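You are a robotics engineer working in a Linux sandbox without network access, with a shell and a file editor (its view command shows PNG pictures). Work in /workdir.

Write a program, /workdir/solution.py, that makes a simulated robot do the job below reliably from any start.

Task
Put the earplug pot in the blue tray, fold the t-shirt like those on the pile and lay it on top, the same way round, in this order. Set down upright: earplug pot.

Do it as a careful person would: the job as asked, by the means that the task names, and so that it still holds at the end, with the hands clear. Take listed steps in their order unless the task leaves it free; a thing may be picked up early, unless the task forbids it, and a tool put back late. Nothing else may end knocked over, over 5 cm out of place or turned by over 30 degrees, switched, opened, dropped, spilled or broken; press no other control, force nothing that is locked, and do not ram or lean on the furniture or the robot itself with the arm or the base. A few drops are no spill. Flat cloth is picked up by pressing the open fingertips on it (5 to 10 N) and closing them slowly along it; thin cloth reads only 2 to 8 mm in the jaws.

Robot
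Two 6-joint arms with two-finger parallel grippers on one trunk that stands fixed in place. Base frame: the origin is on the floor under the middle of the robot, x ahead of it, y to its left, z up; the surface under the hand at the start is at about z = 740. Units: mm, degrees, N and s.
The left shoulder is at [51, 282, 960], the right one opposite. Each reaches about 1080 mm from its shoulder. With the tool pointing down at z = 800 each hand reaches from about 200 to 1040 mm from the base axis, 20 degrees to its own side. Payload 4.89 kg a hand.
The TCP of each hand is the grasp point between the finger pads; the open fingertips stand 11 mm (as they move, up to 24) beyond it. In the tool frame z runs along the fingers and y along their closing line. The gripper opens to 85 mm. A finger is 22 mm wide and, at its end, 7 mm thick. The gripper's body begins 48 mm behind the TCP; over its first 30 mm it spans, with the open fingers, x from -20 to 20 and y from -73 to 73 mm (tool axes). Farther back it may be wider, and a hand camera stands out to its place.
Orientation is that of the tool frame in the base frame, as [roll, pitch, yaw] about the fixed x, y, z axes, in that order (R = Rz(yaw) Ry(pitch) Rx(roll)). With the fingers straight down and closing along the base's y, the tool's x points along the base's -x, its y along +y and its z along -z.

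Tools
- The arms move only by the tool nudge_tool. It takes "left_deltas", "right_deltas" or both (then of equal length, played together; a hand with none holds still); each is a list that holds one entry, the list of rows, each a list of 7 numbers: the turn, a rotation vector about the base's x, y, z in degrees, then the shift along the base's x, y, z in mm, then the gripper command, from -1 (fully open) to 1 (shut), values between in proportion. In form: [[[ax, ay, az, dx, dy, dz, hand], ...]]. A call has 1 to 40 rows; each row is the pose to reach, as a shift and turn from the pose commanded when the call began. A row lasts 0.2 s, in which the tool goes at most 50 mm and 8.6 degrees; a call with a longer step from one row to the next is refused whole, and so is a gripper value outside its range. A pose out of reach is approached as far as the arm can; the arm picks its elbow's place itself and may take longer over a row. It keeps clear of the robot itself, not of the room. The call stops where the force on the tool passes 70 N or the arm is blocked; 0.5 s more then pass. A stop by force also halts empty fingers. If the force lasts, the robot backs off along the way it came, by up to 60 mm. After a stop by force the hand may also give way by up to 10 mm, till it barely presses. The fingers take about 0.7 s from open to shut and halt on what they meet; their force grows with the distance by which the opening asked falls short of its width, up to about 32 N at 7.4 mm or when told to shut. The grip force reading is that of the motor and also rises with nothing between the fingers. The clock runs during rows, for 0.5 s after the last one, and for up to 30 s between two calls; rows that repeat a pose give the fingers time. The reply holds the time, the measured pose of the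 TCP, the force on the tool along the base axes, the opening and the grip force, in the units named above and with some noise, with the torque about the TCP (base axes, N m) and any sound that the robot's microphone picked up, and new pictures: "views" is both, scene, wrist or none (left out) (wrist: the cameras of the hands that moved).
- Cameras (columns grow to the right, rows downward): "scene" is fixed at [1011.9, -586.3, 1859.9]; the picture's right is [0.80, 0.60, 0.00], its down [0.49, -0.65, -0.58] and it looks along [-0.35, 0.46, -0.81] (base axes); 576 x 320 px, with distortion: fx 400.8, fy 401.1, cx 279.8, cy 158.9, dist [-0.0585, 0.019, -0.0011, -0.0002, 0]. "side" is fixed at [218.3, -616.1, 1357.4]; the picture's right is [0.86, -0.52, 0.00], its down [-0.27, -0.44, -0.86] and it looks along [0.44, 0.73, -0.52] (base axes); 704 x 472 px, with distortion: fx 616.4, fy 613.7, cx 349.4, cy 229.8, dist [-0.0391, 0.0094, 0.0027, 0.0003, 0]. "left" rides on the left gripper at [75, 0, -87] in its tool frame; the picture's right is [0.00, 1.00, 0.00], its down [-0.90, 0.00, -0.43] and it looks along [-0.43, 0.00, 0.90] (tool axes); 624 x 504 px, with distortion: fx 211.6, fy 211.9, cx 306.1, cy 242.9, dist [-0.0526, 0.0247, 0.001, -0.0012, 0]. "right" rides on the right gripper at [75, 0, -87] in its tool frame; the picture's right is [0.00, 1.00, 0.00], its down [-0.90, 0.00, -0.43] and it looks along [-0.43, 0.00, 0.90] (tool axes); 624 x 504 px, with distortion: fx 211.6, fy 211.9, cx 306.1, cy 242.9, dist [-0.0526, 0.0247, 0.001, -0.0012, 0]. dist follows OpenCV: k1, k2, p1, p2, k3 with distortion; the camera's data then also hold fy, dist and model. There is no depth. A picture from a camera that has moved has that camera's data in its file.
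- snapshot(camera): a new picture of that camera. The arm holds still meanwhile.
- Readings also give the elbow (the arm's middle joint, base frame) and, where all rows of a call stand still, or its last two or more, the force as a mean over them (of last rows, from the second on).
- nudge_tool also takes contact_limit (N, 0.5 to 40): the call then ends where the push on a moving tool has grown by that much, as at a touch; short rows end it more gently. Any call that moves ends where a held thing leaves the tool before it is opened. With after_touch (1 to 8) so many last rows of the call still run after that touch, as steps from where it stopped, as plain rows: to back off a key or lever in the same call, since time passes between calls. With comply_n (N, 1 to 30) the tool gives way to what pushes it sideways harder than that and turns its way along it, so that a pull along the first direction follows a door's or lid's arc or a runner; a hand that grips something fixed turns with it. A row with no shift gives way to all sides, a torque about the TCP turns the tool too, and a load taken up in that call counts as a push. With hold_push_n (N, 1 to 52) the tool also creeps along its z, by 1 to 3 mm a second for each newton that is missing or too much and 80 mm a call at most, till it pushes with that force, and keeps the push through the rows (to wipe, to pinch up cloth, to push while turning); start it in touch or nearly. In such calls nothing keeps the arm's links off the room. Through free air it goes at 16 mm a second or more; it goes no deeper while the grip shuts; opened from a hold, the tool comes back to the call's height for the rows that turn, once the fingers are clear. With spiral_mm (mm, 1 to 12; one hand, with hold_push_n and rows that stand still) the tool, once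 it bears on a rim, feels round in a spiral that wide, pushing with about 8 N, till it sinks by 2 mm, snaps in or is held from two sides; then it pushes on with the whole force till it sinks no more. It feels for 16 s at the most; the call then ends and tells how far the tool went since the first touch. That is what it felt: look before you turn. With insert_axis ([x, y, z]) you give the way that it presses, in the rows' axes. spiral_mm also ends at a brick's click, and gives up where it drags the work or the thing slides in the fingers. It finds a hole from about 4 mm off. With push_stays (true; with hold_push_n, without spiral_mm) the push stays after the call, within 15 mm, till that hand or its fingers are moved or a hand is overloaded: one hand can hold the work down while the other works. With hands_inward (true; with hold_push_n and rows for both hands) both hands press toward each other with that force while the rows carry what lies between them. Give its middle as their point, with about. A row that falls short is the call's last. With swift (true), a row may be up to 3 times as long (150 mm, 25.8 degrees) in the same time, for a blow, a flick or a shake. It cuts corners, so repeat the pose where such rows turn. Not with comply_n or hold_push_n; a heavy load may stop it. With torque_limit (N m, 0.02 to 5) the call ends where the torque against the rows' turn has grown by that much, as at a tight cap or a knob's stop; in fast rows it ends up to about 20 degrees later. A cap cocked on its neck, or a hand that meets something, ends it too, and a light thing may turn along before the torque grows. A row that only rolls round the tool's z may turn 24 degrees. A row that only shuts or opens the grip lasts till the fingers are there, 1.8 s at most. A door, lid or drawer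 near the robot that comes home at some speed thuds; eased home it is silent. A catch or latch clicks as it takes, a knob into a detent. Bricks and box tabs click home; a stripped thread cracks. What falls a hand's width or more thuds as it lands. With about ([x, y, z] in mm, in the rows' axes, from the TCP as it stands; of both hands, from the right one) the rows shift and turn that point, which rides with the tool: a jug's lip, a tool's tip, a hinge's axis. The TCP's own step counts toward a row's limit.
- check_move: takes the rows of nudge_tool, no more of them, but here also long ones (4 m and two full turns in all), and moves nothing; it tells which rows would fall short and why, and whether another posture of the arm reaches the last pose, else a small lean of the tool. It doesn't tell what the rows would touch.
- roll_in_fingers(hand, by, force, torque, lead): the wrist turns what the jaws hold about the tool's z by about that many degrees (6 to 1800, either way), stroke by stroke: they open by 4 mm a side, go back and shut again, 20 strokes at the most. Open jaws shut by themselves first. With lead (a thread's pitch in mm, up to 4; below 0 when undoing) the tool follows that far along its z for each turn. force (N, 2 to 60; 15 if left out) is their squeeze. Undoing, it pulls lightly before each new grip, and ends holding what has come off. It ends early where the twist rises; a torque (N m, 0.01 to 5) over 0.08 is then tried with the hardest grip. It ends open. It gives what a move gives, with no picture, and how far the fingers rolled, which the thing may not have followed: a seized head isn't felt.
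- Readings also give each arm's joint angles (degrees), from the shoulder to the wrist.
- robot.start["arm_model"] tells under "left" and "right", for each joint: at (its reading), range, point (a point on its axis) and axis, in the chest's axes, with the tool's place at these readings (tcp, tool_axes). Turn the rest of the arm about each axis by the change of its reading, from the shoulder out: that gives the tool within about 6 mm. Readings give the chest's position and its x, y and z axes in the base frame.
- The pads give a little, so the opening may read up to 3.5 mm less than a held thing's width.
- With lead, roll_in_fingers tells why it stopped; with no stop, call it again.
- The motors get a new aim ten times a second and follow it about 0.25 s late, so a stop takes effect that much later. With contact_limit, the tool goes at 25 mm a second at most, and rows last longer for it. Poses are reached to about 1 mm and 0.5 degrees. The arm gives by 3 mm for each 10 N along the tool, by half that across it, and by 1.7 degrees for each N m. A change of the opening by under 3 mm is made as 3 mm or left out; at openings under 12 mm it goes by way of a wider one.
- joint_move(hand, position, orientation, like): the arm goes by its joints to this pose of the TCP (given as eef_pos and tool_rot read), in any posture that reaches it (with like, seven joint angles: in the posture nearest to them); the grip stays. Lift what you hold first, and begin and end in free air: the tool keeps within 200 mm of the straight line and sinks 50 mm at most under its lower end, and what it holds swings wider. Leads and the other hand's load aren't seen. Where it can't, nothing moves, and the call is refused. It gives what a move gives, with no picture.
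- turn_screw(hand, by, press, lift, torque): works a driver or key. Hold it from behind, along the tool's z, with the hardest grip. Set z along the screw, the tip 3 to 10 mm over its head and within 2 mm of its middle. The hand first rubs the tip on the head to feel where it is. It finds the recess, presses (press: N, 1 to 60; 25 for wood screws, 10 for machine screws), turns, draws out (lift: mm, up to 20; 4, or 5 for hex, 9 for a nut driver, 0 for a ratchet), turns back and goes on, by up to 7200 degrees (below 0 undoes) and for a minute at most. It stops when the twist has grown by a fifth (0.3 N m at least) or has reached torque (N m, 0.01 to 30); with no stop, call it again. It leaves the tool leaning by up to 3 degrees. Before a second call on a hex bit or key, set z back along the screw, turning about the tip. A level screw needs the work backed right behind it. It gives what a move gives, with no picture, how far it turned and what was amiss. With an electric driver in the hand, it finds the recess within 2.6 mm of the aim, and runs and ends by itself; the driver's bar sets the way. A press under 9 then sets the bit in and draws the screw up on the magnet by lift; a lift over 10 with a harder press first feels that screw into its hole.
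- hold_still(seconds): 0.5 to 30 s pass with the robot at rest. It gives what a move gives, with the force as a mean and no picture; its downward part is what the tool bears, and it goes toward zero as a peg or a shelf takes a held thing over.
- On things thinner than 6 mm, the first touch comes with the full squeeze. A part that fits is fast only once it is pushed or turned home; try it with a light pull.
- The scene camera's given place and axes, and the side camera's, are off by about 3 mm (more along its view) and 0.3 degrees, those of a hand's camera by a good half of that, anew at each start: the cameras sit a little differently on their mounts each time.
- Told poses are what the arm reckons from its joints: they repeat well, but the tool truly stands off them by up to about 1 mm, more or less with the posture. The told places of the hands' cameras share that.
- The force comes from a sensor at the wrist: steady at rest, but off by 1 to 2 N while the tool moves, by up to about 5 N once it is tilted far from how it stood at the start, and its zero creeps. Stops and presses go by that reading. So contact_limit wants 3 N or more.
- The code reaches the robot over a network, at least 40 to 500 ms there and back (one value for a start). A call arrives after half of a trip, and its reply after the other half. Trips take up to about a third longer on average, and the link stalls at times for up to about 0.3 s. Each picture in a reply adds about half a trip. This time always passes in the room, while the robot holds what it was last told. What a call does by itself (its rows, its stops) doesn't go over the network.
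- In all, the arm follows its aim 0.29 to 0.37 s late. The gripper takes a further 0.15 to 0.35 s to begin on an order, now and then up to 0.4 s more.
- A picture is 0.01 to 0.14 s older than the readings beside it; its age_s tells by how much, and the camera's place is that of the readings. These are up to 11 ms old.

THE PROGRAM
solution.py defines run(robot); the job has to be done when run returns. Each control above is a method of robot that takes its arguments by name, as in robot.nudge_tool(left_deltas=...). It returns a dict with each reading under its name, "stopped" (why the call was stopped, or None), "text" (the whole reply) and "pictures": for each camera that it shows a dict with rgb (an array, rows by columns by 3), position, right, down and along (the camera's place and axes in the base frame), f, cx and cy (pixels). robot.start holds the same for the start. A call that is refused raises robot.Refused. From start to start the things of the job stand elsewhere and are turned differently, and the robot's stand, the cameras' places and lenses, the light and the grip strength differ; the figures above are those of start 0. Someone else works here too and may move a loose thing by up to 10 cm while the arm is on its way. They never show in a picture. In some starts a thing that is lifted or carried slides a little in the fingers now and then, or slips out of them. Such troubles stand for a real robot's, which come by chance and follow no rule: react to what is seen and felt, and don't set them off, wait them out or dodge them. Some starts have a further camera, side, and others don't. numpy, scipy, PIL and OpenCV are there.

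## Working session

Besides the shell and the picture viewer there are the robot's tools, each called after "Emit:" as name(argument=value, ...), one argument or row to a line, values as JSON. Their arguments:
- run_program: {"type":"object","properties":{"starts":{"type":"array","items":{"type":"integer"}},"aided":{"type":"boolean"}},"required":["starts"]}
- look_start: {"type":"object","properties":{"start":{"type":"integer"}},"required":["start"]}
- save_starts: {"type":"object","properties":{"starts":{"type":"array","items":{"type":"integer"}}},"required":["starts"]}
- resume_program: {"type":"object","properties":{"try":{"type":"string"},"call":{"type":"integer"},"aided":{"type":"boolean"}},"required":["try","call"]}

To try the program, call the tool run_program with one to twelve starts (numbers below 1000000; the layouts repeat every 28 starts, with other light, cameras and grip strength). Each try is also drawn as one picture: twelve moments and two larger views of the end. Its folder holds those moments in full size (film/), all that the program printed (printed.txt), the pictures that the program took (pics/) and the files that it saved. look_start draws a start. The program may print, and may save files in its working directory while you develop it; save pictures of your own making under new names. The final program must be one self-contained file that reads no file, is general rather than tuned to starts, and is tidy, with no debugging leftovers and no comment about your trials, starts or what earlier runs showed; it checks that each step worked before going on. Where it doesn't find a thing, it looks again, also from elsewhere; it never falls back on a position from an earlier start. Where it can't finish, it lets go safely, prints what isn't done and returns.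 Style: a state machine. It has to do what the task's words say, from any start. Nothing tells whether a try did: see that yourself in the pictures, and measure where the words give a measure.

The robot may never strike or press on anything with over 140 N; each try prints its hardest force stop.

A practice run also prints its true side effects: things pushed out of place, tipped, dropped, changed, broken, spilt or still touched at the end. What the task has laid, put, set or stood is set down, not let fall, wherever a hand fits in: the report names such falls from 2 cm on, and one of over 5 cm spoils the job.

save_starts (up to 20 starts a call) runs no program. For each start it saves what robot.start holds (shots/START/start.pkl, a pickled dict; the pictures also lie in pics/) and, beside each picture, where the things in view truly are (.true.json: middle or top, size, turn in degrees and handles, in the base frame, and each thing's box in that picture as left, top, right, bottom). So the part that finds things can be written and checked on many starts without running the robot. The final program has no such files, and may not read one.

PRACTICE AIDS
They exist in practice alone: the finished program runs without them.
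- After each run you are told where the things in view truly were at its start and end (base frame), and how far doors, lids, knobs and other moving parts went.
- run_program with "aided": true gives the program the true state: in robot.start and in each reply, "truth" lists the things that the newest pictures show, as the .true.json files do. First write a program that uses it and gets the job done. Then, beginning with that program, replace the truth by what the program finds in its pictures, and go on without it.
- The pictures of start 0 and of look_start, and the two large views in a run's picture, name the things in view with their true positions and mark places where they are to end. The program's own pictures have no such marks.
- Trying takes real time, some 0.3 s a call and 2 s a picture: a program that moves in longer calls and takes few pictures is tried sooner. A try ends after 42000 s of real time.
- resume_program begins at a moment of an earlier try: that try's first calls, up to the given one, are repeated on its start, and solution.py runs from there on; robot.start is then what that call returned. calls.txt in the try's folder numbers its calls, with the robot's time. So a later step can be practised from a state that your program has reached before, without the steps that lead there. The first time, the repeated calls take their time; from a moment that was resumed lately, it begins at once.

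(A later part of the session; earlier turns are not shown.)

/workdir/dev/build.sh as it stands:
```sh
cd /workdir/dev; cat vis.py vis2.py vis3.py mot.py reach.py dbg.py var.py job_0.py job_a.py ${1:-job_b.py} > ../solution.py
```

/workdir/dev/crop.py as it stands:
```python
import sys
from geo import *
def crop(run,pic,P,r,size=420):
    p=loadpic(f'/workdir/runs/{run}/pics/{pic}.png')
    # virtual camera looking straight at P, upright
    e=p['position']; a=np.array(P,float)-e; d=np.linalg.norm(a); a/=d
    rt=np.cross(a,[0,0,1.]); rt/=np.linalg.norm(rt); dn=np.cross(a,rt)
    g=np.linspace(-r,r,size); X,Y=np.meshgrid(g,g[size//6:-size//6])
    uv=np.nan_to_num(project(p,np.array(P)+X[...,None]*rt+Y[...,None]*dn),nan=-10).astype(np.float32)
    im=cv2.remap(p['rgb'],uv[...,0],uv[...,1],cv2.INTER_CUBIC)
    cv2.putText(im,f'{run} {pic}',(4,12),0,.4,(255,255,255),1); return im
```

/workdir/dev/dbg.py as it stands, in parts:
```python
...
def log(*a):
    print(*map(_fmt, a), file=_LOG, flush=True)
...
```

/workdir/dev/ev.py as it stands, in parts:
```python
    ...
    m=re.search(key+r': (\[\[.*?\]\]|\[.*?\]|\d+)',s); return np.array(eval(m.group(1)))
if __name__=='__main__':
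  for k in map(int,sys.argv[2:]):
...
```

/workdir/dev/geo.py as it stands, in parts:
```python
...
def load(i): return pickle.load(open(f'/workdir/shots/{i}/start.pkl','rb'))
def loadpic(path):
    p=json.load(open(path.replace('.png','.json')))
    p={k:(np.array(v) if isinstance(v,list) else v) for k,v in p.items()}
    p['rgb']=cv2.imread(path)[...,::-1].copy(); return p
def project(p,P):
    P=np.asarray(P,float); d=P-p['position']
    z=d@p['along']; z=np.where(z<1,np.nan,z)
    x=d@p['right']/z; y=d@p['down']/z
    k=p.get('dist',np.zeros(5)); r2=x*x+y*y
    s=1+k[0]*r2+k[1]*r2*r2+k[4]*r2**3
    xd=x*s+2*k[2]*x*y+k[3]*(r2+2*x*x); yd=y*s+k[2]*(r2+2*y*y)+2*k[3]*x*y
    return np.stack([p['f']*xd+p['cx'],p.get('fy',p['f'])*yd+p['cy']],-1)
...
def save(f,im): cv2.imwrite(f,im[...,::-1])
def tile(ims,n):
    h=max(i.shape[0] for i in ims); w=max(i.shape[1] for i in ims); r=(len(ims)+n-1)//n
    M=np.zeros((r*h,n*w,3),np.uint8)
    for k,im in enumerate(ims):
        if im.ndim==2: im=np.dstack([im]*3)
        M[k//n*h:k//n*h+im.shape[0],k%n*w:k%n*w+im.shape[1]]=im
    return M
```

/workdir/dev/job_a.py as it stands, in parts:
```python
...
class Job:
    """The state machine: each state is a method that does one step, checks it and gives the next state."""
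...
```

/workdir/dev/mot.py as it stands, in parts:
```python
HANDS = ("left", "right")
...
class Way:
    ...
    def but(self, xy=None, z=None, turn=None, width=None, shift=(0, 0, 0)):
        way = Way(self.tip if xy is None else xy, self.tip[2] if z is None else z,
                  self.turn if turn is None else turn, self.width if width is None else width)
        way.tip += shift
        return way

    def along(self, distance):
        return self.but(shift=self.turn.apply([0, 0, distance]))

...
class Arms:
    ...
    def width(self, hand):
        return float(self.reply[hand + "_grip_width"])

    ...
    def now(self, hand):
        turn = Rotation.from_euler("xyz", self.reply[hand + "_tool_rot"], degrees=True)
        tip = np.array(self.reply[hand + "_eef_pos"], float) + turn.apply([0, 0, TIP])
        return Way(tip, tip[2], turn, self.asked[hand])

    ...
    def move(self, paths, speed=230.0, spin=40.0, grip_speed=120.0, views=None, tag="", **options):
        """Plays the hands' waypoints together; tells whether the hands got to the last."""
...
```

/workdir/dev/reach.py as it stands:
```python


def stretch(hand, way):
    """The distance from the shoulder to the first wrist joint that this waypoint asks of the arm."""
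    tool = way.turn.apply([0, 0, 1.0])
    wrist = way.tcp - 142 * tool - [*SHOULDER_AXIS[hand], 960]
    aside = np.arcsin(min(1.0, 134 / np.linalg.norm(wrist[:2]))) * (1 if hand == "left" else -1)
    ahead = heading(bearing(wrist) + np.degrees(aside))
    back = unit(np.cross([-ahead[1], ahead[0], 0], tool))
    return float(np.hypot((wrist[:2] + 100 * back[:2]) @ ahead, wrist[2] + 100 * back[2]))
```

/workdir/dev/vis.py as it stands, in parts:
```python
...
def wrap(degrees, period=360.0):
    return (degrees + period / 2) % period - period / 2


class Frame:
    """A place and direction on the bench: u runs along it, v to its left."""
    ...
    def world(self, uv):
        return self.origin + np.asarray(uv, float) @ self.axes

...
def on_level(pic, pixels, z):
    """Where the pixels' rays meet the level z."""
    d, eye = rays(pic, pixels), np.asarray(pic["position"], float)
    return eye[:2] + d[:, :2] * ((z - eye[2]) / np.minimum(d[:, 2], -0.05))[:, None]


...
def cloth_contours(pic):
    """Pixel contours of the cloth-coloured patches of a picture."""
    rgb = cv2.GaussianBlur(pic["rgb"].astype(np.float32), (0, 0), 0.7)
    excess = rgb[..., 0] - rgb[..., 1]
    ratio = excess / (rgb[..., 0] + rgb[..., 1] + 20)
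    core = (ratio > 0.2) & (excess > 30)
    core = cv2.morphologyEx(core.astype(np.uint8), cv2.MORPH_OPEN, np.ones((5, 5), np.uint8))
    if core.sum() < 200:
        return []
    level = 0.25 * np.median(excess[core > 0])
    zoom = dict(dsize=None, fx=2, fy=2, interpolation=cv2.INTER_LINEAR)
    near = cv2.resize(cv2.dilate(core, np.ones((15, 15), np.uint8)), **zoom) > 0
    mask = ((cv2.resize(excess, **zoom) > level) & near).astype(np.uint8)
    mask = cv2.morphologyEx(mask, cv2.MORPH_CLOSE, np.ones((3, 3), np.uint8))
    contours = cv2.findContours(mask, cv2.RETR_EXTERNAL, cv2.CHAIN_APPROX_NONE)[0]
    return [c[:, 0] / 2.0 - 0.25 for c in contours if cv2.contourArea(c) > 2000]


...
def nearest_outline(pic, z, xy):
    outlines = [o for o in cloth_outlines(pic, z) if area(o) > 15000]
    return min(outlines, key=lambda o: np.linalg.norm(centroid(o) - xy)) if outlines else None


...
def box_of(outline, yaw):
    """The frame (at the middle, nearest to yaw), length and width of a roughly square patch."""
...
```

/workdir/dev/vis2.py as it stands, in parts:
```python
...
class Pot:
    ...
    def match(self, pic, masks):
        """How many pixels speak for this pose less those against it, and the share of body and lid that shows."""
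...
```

Emit:
resume_program(
  try="008_start1",
  call=14,
)

```text
start 1: the program ran to its end; ended at 66 s after 8 calls; force stops 0; side effects: ww pile is still touched; picture: runs/010_start1/film.png
truly, at the start (base frame, mm): earplug pot middle [820.0, -6.0, 766.0], turned -150.0 degrees; tray top [698.0, -205.0, 744.0], turned -90.0 degrees; small t-shirt middle [680.0, 362.0, 742.0], its own corners (two of the hem, then the upper outer ends) [[417.0, 185.0, 742.0], [424.0, 549.0, 742.0], [813.0, 633.0, 743.0], [801.0, 85.0, 742.0]], the middle of its top edge [904.0, 357.0, 742.0], 100% lying open; blue tray middle [698.0, -205.0, 757.0], turned -90.0 degrees; folded t-shirt middle [482.0, -114.0, 792.0], turned -91.0 degrees; folded t-shirt middle [487.0, -108.0, 771.0], turned -90.0 degrees; folded t-shirt middle [480.0, -117.0, 750.0], turned -92.0 degrees; carton middle [1000.0, -250.0, 810.0], turned -94.0 degrees
truly, at the end (base frame, mm): earplug pot middle [698.0, -203.0, 770.0], turned -149.0 degrees; tray top [698.0, -205.0, 744.0], turned -90.0 degrees; small t-shirt middle [673.0, 223.0, 744.0], its own corners (two of the hem, then the upper outer ends) [[418.0, 164.0, 758.0], [418.0, 379.0, 742.0], [807.0, 464.0, 742.0], [808.0, 210.0, 752.0]], the middle of its top edge [894.0, 188.0, 742.0], 80% lying open; folded t-shirt middle [487.0, -109.0, 771.0], turned -90.0 degrees; folded t-shirt middle [483.0, -115.0, 791.0], turned -91.0 degrees; folded t-shirt middle [481.0, -117.0, 750.0], turned -93.0 degrees; pen pot middle [1050.0, 0.0, 789.0], turned -90.0 degrees; blue tray middle [698.0, -205.0, 757.0], turned -90.0 degrees
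```

```bash
cd /workdir/dev; cat ../runs/010_start1/log.txt | cut -c1-200; python3 - <<'E'
import glob
from geo import *
import crop
ims=[]
fs=sorted(glob.glob('/workdir/runs/010_start1/pics/*_right.png'))
print([f[-13:] for f in fs])
for f in fs: ims.append(crop.crop('010_start1',f.split('/')[-1][:-4],[786,200,790],75,420))
save('o.png',tile(ims,3))
E
```

```text
variant {}
  t=45.7 (411) fold: l [786,202,760] d[0,0,0] s630 F[0.5,-0.5,0.6] w2.7 g5.2 | r [436,148,758] d[0,0,0] s649 F[-0.9,-1.1,2.2] w3.5 g28.1 
  t=48.5 (525) release: l [787,203,805] d[0,0,0] s628 F[0.8,-0.5,0.0] w25.9 g0.1 | r [436,148,804] d[0,0,0] s651 F[-0.9,-0.8,2.0] w25.7 g0.1 
  t=51.8 (553) eye: r [591,132,816] d[-9,2,6] s609 F[-1.3,-0.7,0.5] w85.3 g0.1 stopped in row 11 (right hand): the arm was blocked (forearm on something outside); the co
  t=54.5 (583) wide: l [786,203,805] d[0,0,0] s628 F[0.8,-0.2,0.1] w59.9 g0.0 | r [592,132,815] d[0,0,0] s602 F[-1.1,-0.6,0.2] w85.3 g0.0 
  t=57.2 (613) upright: l [786,202,806] d[0,-1,1] s647 F[-0.3,0.4,-0.2] w25.9 g0.1 | r [591,132,815] d[0,0,0] s602 F[-1.2,-0.7,0.2] w85.3 g0.0 
  t=59.6 (643) other lean: l [787,202,805] d[1,0,0] s670 F[-0.9,0.5,0.2] w25.9 g0.1 | r [592,132,815] d[0,0,0] s602 F[-1.2,-0.6,0.1] w85.3 g0.2 
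  t=62.8 (730) down: l [786,203,747] d[0,1,-1] s648 F[0.1,-0.5,2.9] w25.9 g0.0 | r [591,132,815] d[0,0,0] s602 F[-1.2,-0.7,0.2] w85.3 g0.1 
  t=65.9 (810) spread up: l [786,203,800] d[-1,0,0] s647 F[-0.2,-0.1,-0.1] w50.0 g0.1 | r [591,132,815] d[0,0,0] s602 F[-1.4,-0.9,0.3] w85.3 g0.1 
['025_right.png', '027_right.png', '028_right.png', '030_right.png', '031_right.png', '033_right.png']
```

View /workdir/dev/o.png

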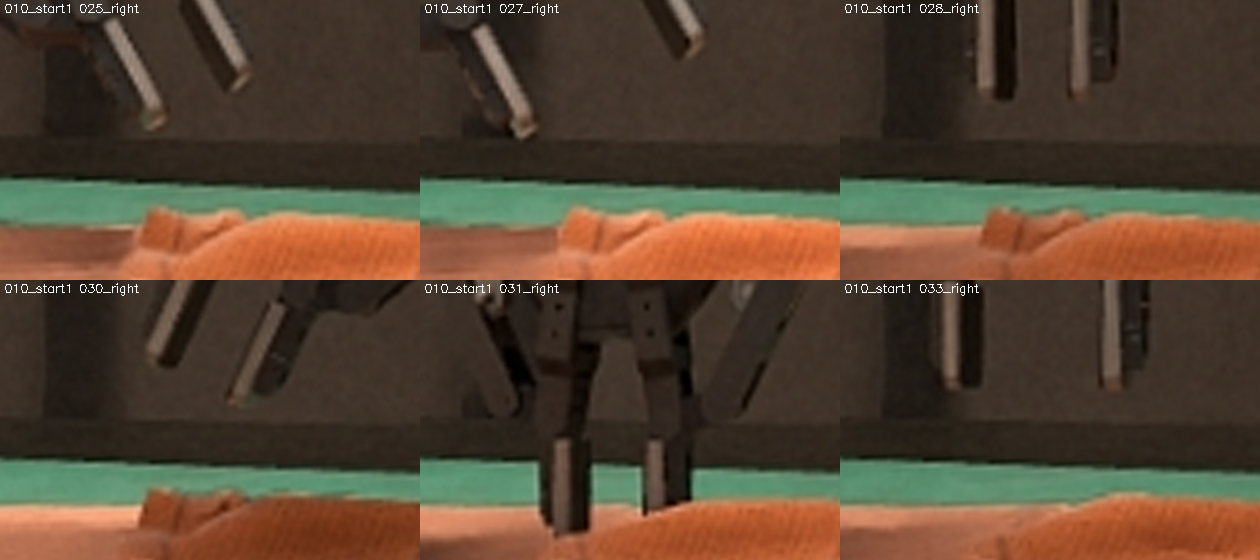

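```bash
cd /workdir/dev; cp job_r.py job_r1.py; tail -16 ../runs/009_start1/calls.txt; cat > job_r.py <<'E'

def run(robot):
    job = Job(robot); arms = job.arms
    arms.asked = {h: 26.0 for h in HANDS}
    def step(ways, tag, **k):
        arms.move({"left": ways}, tag=tag, views="both", **k)
    w = arms.now("left")
    step([w], "as is")
    for k in range(3):
        w2 = arms.now("left")
        step([w2.but(width=0)] * 3, "feel")
        if arms.width("left") < 0.3: break
        low = w.but(z=760, width=0)
        step([low, low.but(width=26), low.but(width=26), low.but(width=26), low.but(width=26).along(-50)], "again", speed=110, grip_speed=70)
E
sh build.sh job_r.py
```

```text
13 38.9 s nudge_tool
14 41.9 s nudge_tool
15 42.2 s snapshot
16 42.7 s snapshot
17 46.6 s nudge_tool
18 47.4 s snapshot
19 47.9 s snapshot
20 50.9 s nudge_tool
21 51.7 s snapshot
22 52.2 s snapshot
23 53.5 s nudge_tool
24 54.3 s snapshot
25 54.8 s snapshot
26 58.0 s nudge_tool
27 58.8 s snapshot
28 59.3 s snapshot
```

Emit:
resume_program(
  try="009_start1",
  call=20,
)

```text
start 1: the program ran to its end; ended at 63 s after 4 calls; force stops 0; side effects: none; picture: runs/011_start1/film.png
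truly, at the start (base frame, mm): earplug pot middle [820.0, -6.0, 766.0], turned -150.0 degrees; tray top [698.0, -205.0, 744.0], turned -90.0 degrees; small t-shirt middle [680.0, 362.0, 742.0], its own corners (two of the hem, then the upper outer ends) [[417.0, 185.0, 742.0], [424.0, 549.0, 742.0], [813.0, 633.0, 743.0], [801.0, 85.0, 742.0]], the middle of its top edge [904.0, 357.0, 742.0], 100% lying open; blue tray middle [698.0, -205.0, 757.0], turned -90.0 degrees; folded t-shirt middle [482.0, -114.0, 792.0], turned -91.0 degrees; folded t-shirt middle [487.0, -108.0, 771.0], turned -90.0 degrees; folded t-shirt middle [480.0, -117.0, 750.0], turned -92.0 degrees; carton middle [1000.0, -250.0, 810.0], turned -94.0 degrees
truly, at the end (base frame, mm): earplug pot middle [698.0, -203.0, 770.0], turned -149.0 degrees; tray top [698.0, -205.0, 744.0], turned -90.0 degrees; small t-shirt middle [674.0, 224.0, 744.0], its own corners (two of the hem, then the upper outer ends) [[418.0, 163.0, 758.0], [418.0, 379.0, 742.0], [806.0, 464.0, 742.0], [797.0, 243.0, 752.0]], the middle of its top edge [896.0, 188.0, 742.0], 80% lying open; folded t-shirt middle [487.0, -108.0, 771.0], turned -90.0 degrees; folded t-shirt middle [482.0, -114.0, 792.0], turned -91.0 degrees; folded t-shirt middle [480.0, -117.0, 750.0], turned -92.0 degrees; pen pot middle [1050.0, 0.0, 789.0], turned -90.0 degrees
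```

```bash
cd /workdir/dev; cat ../runs/011_start1/log.txt | cut -c1-200; python3 - <<'E'
import glob
from geo import *
import crop
ims=[]
fs=sorted(glob.glob('/workdir/runs/011_start1/pics/*_left.png'))[-4:]
for f in fs:
    p=loadpic(f); ims.append(cv2.resize(p['rgb'][150:400,160:460],(330,275),interpolation=cv2.INTER_CUBIC))
for f in fs:
    ims.append(cv2.resize(crop.crop('011_start1',f.split('/')[-1][:3]+'_scene',[786,190,780],130,420),(330,275)))
save('o.png',tile(ims,len(fs)))
E
```

```text
variant {}
  t=52.6 (689) as is: l [786,202,805] d[0,0,0] s628 F[0.8,-0.4,0.1] w25.9 g0.1 
  t=56.0 (752) feel: l [786,202,805] d[0,0,0] s628 F[0.8,-0.4,-0.1] w1.6 g27.8 
  t=59.9 (840) again: l [787,228,804] d[1,0,0] s624 F[0.9,-0.3,0.2] w25.7 g0.0 
  t=62.6 (858) feel: l [787,227,803] d[0,0,0] s624 F[0.8,-0.5,0.1] w0.0 g22.9 
```

View /workdir/dev/o.png

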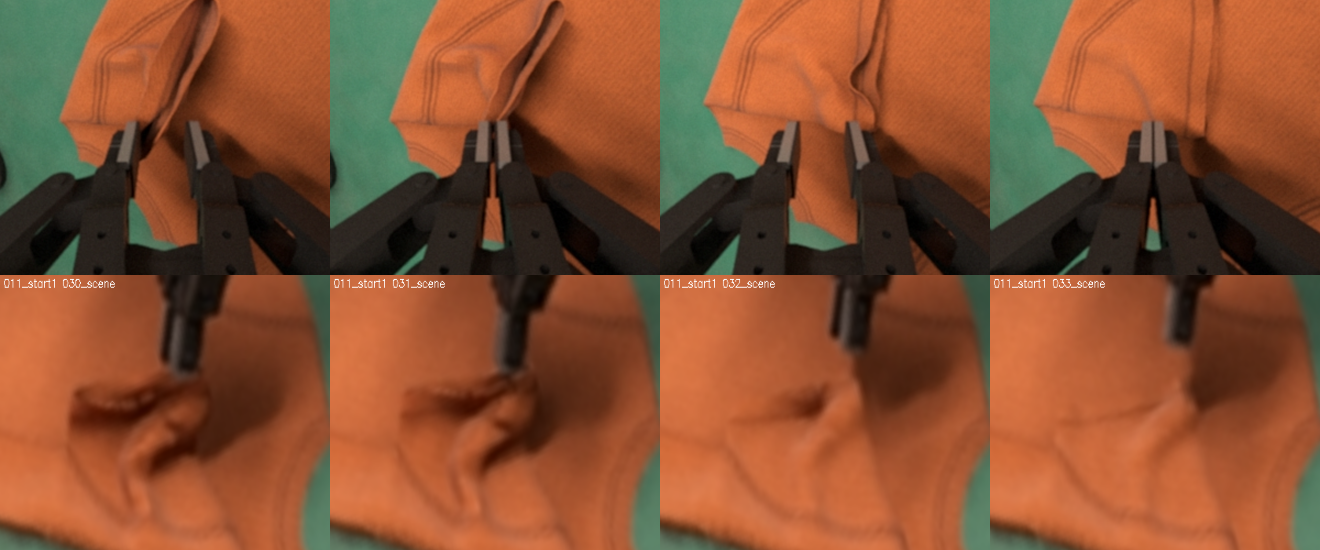

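```bash
cd /workdir/dev; cat > pk.py <<'E'
# usage: pk.py out RUN k k ...: strip, pack and turned views in the pack's own frame
import sys,glob,re
from geo import *
import vis
def views(run,k):
    L=open(f'/workdir/runs/{run}_start{k}/log.txt').read().split('\n')
    fr=[]
    for tag in ('pack','turned'):
        l=[l for l in L if l.startswith(tag+' ')]
        if l:
            m=re.match(r'\w+ (\[.*?\]) (\S+)',l[-1]); fr.append(vis.Frame(eval(m.group(1)),float(m.group(2))))
    out=[]
    fs=sorted(glob.glob(f'/workdir/runs/{run}_start{k}/pics/*_left.png'))
    for F in fr:
        best=None
        for f in fs[3:]:
            p=loadpic(f)
            if not 1050<p['position'][2]<1250: continue
            o=vis.nearest_outline(p,749,F.origin)
            if o is None: continue
            B=vis.box_of(o,F.yaw)[0]; d=np.linalg.norm(B.origin-F.origin)+abs(vis.wrap(B.yaw-F.yaw))
            if best is None or d<best[0]: best=d,p
        p=best[1]; g=np.arange(-140,140,1.25); U,V=np.meshgrid(-g,-g,indexing='ij')
        xy=F.world(np.stack([U,V],-1)); uv=np.nan_to_num(project(p,np.dstack([xy,np.full(U.shape,752)])),nan=-10).astype(np.float32)
        im=cv2.remap(p['rgb'],uv[...,0],uv[...,1],cv2.INTER_CUBIC)
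        im=np.clip((im.astype(float)-np.median(im[80:140,80:140],(0,1)))*1.8+[200,110,60],0,255).astype(np.uint8)
        cv2.rectangle(im,(112-86,112-98),(112+86,112+98),(0,0,255),1); cv2.putText(im,f'{k}',(2,12),0,.45,(255,255,255),1); out.append(im)
    return out
if __name__=='__main__':
    save(sys.argv[1],tile([im for k in sys.argv[3:] for im in views(sys.argv[2],int(k))],6))
E
python3 pk.py o.png 008 0 3 4 5 7 8 9 10 12 13; for k in 0 3 4 5 7 8 9 10 12 13; do echo -n "$k: "; sed -n '/== fold_half/,/== check_half/p' ../runs/008_start$k/log.txt | grep -E "strip|pinch|pull|half:" | sed -E 's/ t=[0-9.]+ \([0-9]+\)//; s/ d\[[^]]*\] s[0-9]+ F\[[^]]*\]//g; s/ g[0-9.]+//g' | tr '\n' ' '; echo; done
```

```text
0: strip [568.7, 188.0] 4.9 489.9 211.4   pinch: l [340,248,744] w3.8 | r [355,90,743] w3.1    half: l [766,284,767] w3.8 | r [781,125,767] w3.1  
3: strip [663.4, 176.6] -2.2 485.3 210.3   pinch: l [446,263,744] w4.8 | r [441,106,743] w4.8    pull: l [397,267,754] w4.8 | r [394,108,754] w4.8    half: l [825,249,768] w4.8 | r [818,92,768] w4.8  
4: strip [624.0, 230.0] 2.5 486.8 208.7   pinch: l [399,299,743] w3.2 | r [409,142,744] w4.0    pull: l [335,296,754] w3.2 | r [345,139,754] w4.0    half: l [765,314,768] w3.2 | r [772,158,768] w4.0  
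5: strip [613.0, 180.4] -1.65 486.9 212.6   pinch: l [394,267,743] w3.6 | r [391,107,744] w4.5    half: l [820,255,766] w3.6 | r [816,94,766] w4.5  
7: strip [684.9, 124.3] -3.2 491.0 203.8   pinch: l [465,212,744] w3.6 | r [463,61,743] w4.1    pull: l [421,215,754] w3.6 | r [419,63,753] w4.1    half: l [856,191,767] w3.6 | r [848,39,768] w3.6  
8: strip [719.0, 216.1] 5.9 486.5 207.7   pinch: l [491,271,743] w4.8 | r [510,117,743] w3.6    pull: l [344,255,754] w4.8 | r [361,101,753] w3.6    half: l [770,300,768] w4.4 | r [787,145,769] w3.6  
9: strip [563.9, 174.9] -2.3 486.0 209.2   pinch: l [349,262,744] w4.5 | r [342,105,743] w4.5    half: l [770,245,767] w3.8 | r [765,88,765] w3.5  
10: strip [666.0, 163.0] 2.6 488.7 208.2   pinch: l [442,231,743] w4.5 | r [452,76,744] w3.5    pull: l [381,229,754] w4.5 | r [392,73,753] w3.5    half: l [814,247,768] w3.8 | r [821,92,769] w3.2  
12: strip [657.7, 170.8] -4.1 488.0 207.5   pinch: l [441,264,744] w4.3 | r [432,110,743] w4.3    pull: l [408,267,754] w4.3 | r [399,111,754] w4.3    half: l [837,236,767] w4.1 | r [827,81,767] w4.3  
13: strip [665.2, 154.1] -0.73 487.7 205.7   pinch: l [444,233,743] w4.0 | r [447,81,743] w4.4    pull: l [400,235,754] w3.6 | r [404,80,754] w4.4    half: l [832,228,768] w3.6 | r [829,75,769] w4.0  
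```

View /workdir/dev/o.png

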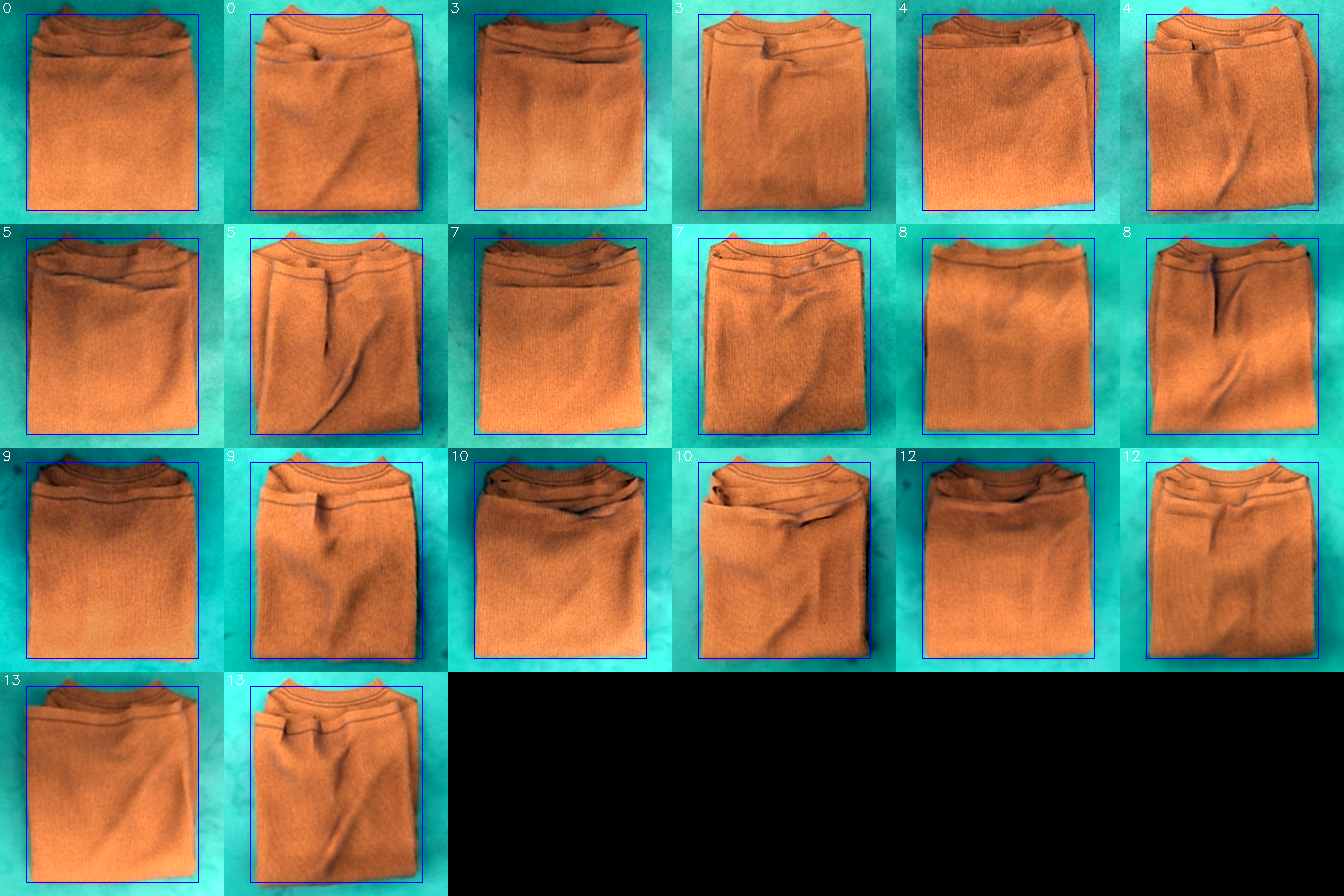

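Emit:
save_starts(
  starts=[28,29,30,31,32,33,34,35,36,37,38,39,40,41,56,57,58,59,60,61],
)

```text
shots/28: start.pkl, pics/000_scene.true.json, pics/000_right.true.json, pics/000_left.true.json, pics/000_side.true.json
shots/29: start.pkl, pics/000_scene.true.json, pics/000_right.true.json, pics/000_left.true.json, pics/000_side.true.json
shots/30: start.pkl, pics/000_scene.true.json, pics/000_right.true.json, pics/000_left.true.json, pics/000_side.true.json
shots/31: start.pkl, pics/000_scene.true.json, pics/000_right.true.json, pics/000_left.true.json, pics/000_side.true.json
shots/32: start.pkl, pics/000_scene.true.json, pics/000_right.true.json, pics/000_left.true.json, pics/000_side.true.json
shots/33: start.pkl, pics/000_scene.true.json, pics/000_right.true.json, pics/000_left.true.json, pics/000_side.true.json
shots/34: start.pkl, pics/000_scene.true.json, pics/000_right.true.json, pics/000_left.true.json, pics/000_side.true.json
shots/35: start.pkl, pics/000_scene.true.json, pics/000_right.true.json, pics/000_left.true.json, pics/000_side.true.json
shots/36: start.pkl, pics/000_scene.true.json, pics/000_right.true.json, pics/000_left.true.json, pics/000_side.true.json
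shots/37: start.pkl, pics/000_scene.true.json, pics/000_right.true.json, pics/000_left.true.json, pics/000_side.true.json
shots/38: start.pkl, pics/000_scene.true.json, pics/000_right.true.json, pics/000_left.true.json, pics/000_side.true.json
shots/39: start.pkl, pics/000_scene.true.json, pics/000_right.true.json, pics/000_left.true.json, pics/000_side.true.json
shots/40: start.pkl, pics/000_scene.true.json, pics/000_right.true.json, pics/000_left.true.json, pics/000_side.true.json
shots/41: start.pkl, pics/000_scene.true.json, pics/000_right.true.json, pics/000_left.true.json, pics/000_side.true.json
shots/56: start.pkl, pics/000_scene.true.json, pics/000_right.true.json, pics/000_left.true.json, pics/000_side.true.json
shots/57: start.pkl, pics/000_scene.true.json, pics/000_right.true.json, pics/000_left.true.json, pics/000_side.true.json
shots/58: start.pkl, pics/000_scene.true.json, pics/000_right.true.json, pics/000_left.true.json, pics/000_side.true.json
shots/59: start.pkl, pics/000_scene.true.json, pics/000_right.true.json, pics/000_left.true.json, pics/000_side.true.json
shots/60: start.pkl, pics/000_scene.true.json, pics/000_right.true.json, pics/000_left.true.json, pics/000_side.true.json
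shots/61: start.pkl, pics/000_scene.true.json, pics/000_right.true.json, pics/000_left.true.json, pics/000_side.true.json
```

Emit:
save_starts(
  starts=[62,63,64,65,66,67,68,69,84,85,86,87,88,89,90,91,92,93,94,95],
)

```text
shots/62: start.pkl, pics/000_scene.true.json, pics/000_right.true.json, pics/000_left.true.json, pics/000_side.true.json
shots/63: start.pkl, pics/000_scene.true.json, pics/000_right.true.json, pics/000_left.true.json, pics/000_side.true.json
shots/64: start.pkl, pics/000_scene.true.json, pics/000_right.true.json, pics/000_left.true.json, pics/000_side.true.json
shots/65: start.pkl, pics/000_scene.true.json, pics/000_right.true.json, pics/000_left.true.json, pics/000_side.true.json
shots/66: start.pkl, pics/000_scene.true.json, pics/000_right.true.json, pics/000_left.true.json, pics/000_side.true.json
shots/67: start.pkl, pics/000_scene.true.json, pics/000_right.true.json, pics/000_left.true.json, pics/000_side.true.json
shots/68: start.pkl, pics/000_scene.true.json, pics/000_right.true.json, pics/000_left.true.json, pics/000_side.true.json
shots/69: start.pkl, pics/000_scene.true.json, pics/000_right.true.json, pics/000_left.true.json, pics/000_side.true.json
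shots/84: start.pkl, pics/000_scene.true.json, pics/000_right.true.json, pics/000_left.true.json, pics/000_side.true.json
shots/85: start.pkl, pics/000_scene.true.json, pics/000_right.true.json, pics/000_left.true.json, pics/000_side.true.json
shots/86: start.pkl, pics/000_scene.true.json, pics/000_right.true.json, pics/000_left.true.json, pics/000_side.true.json
shots/87: start.pkl, pics/000_scene.true.json, pics/000_right.true.json, pics/000_left.true.json, pics/000_side.true.json
shots/88: start.pkl, pics/000_scene.true.json, pics/000_right.true.json, pics/000_left.true.json, pics/000_side.true.json
shots/89: start.pkl, pics/000_scene.true.json, pics/000_right.true.json, pics/000_left.true.json, pics/000_side.true.json
shots/90: start.pkl, pics/000_scene.true.json, pics/000_right.true.json, pics/000_left.true.json, pics/000_side.true.json
shots/91: start.pkl, pics/000_scene.true.json, pics/000_right.true.json, pics/000_left.true.json, pics/000_side.true.json
shots/92: start.pkl, pics/000_scene.true.json, pics/000_right.true.json, pics/000_left.true.json, pics/000_side.true.json
shots/93: start.pkl, pics/000_scene.true.json, pics/000_right.true.json, pics/000_left.true.json, pics/000_side.true.json
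shots/94: start.pkl, pics/000_scene.true.json, pics/000_right.true.json, pics/000_left.true.json, pics/000_side.true.json
shots/95: start.pkl, pics/000_scene.true.json, pics/000_right.true.json, pics/000_left.true.json, pics/000_side.true.json
```

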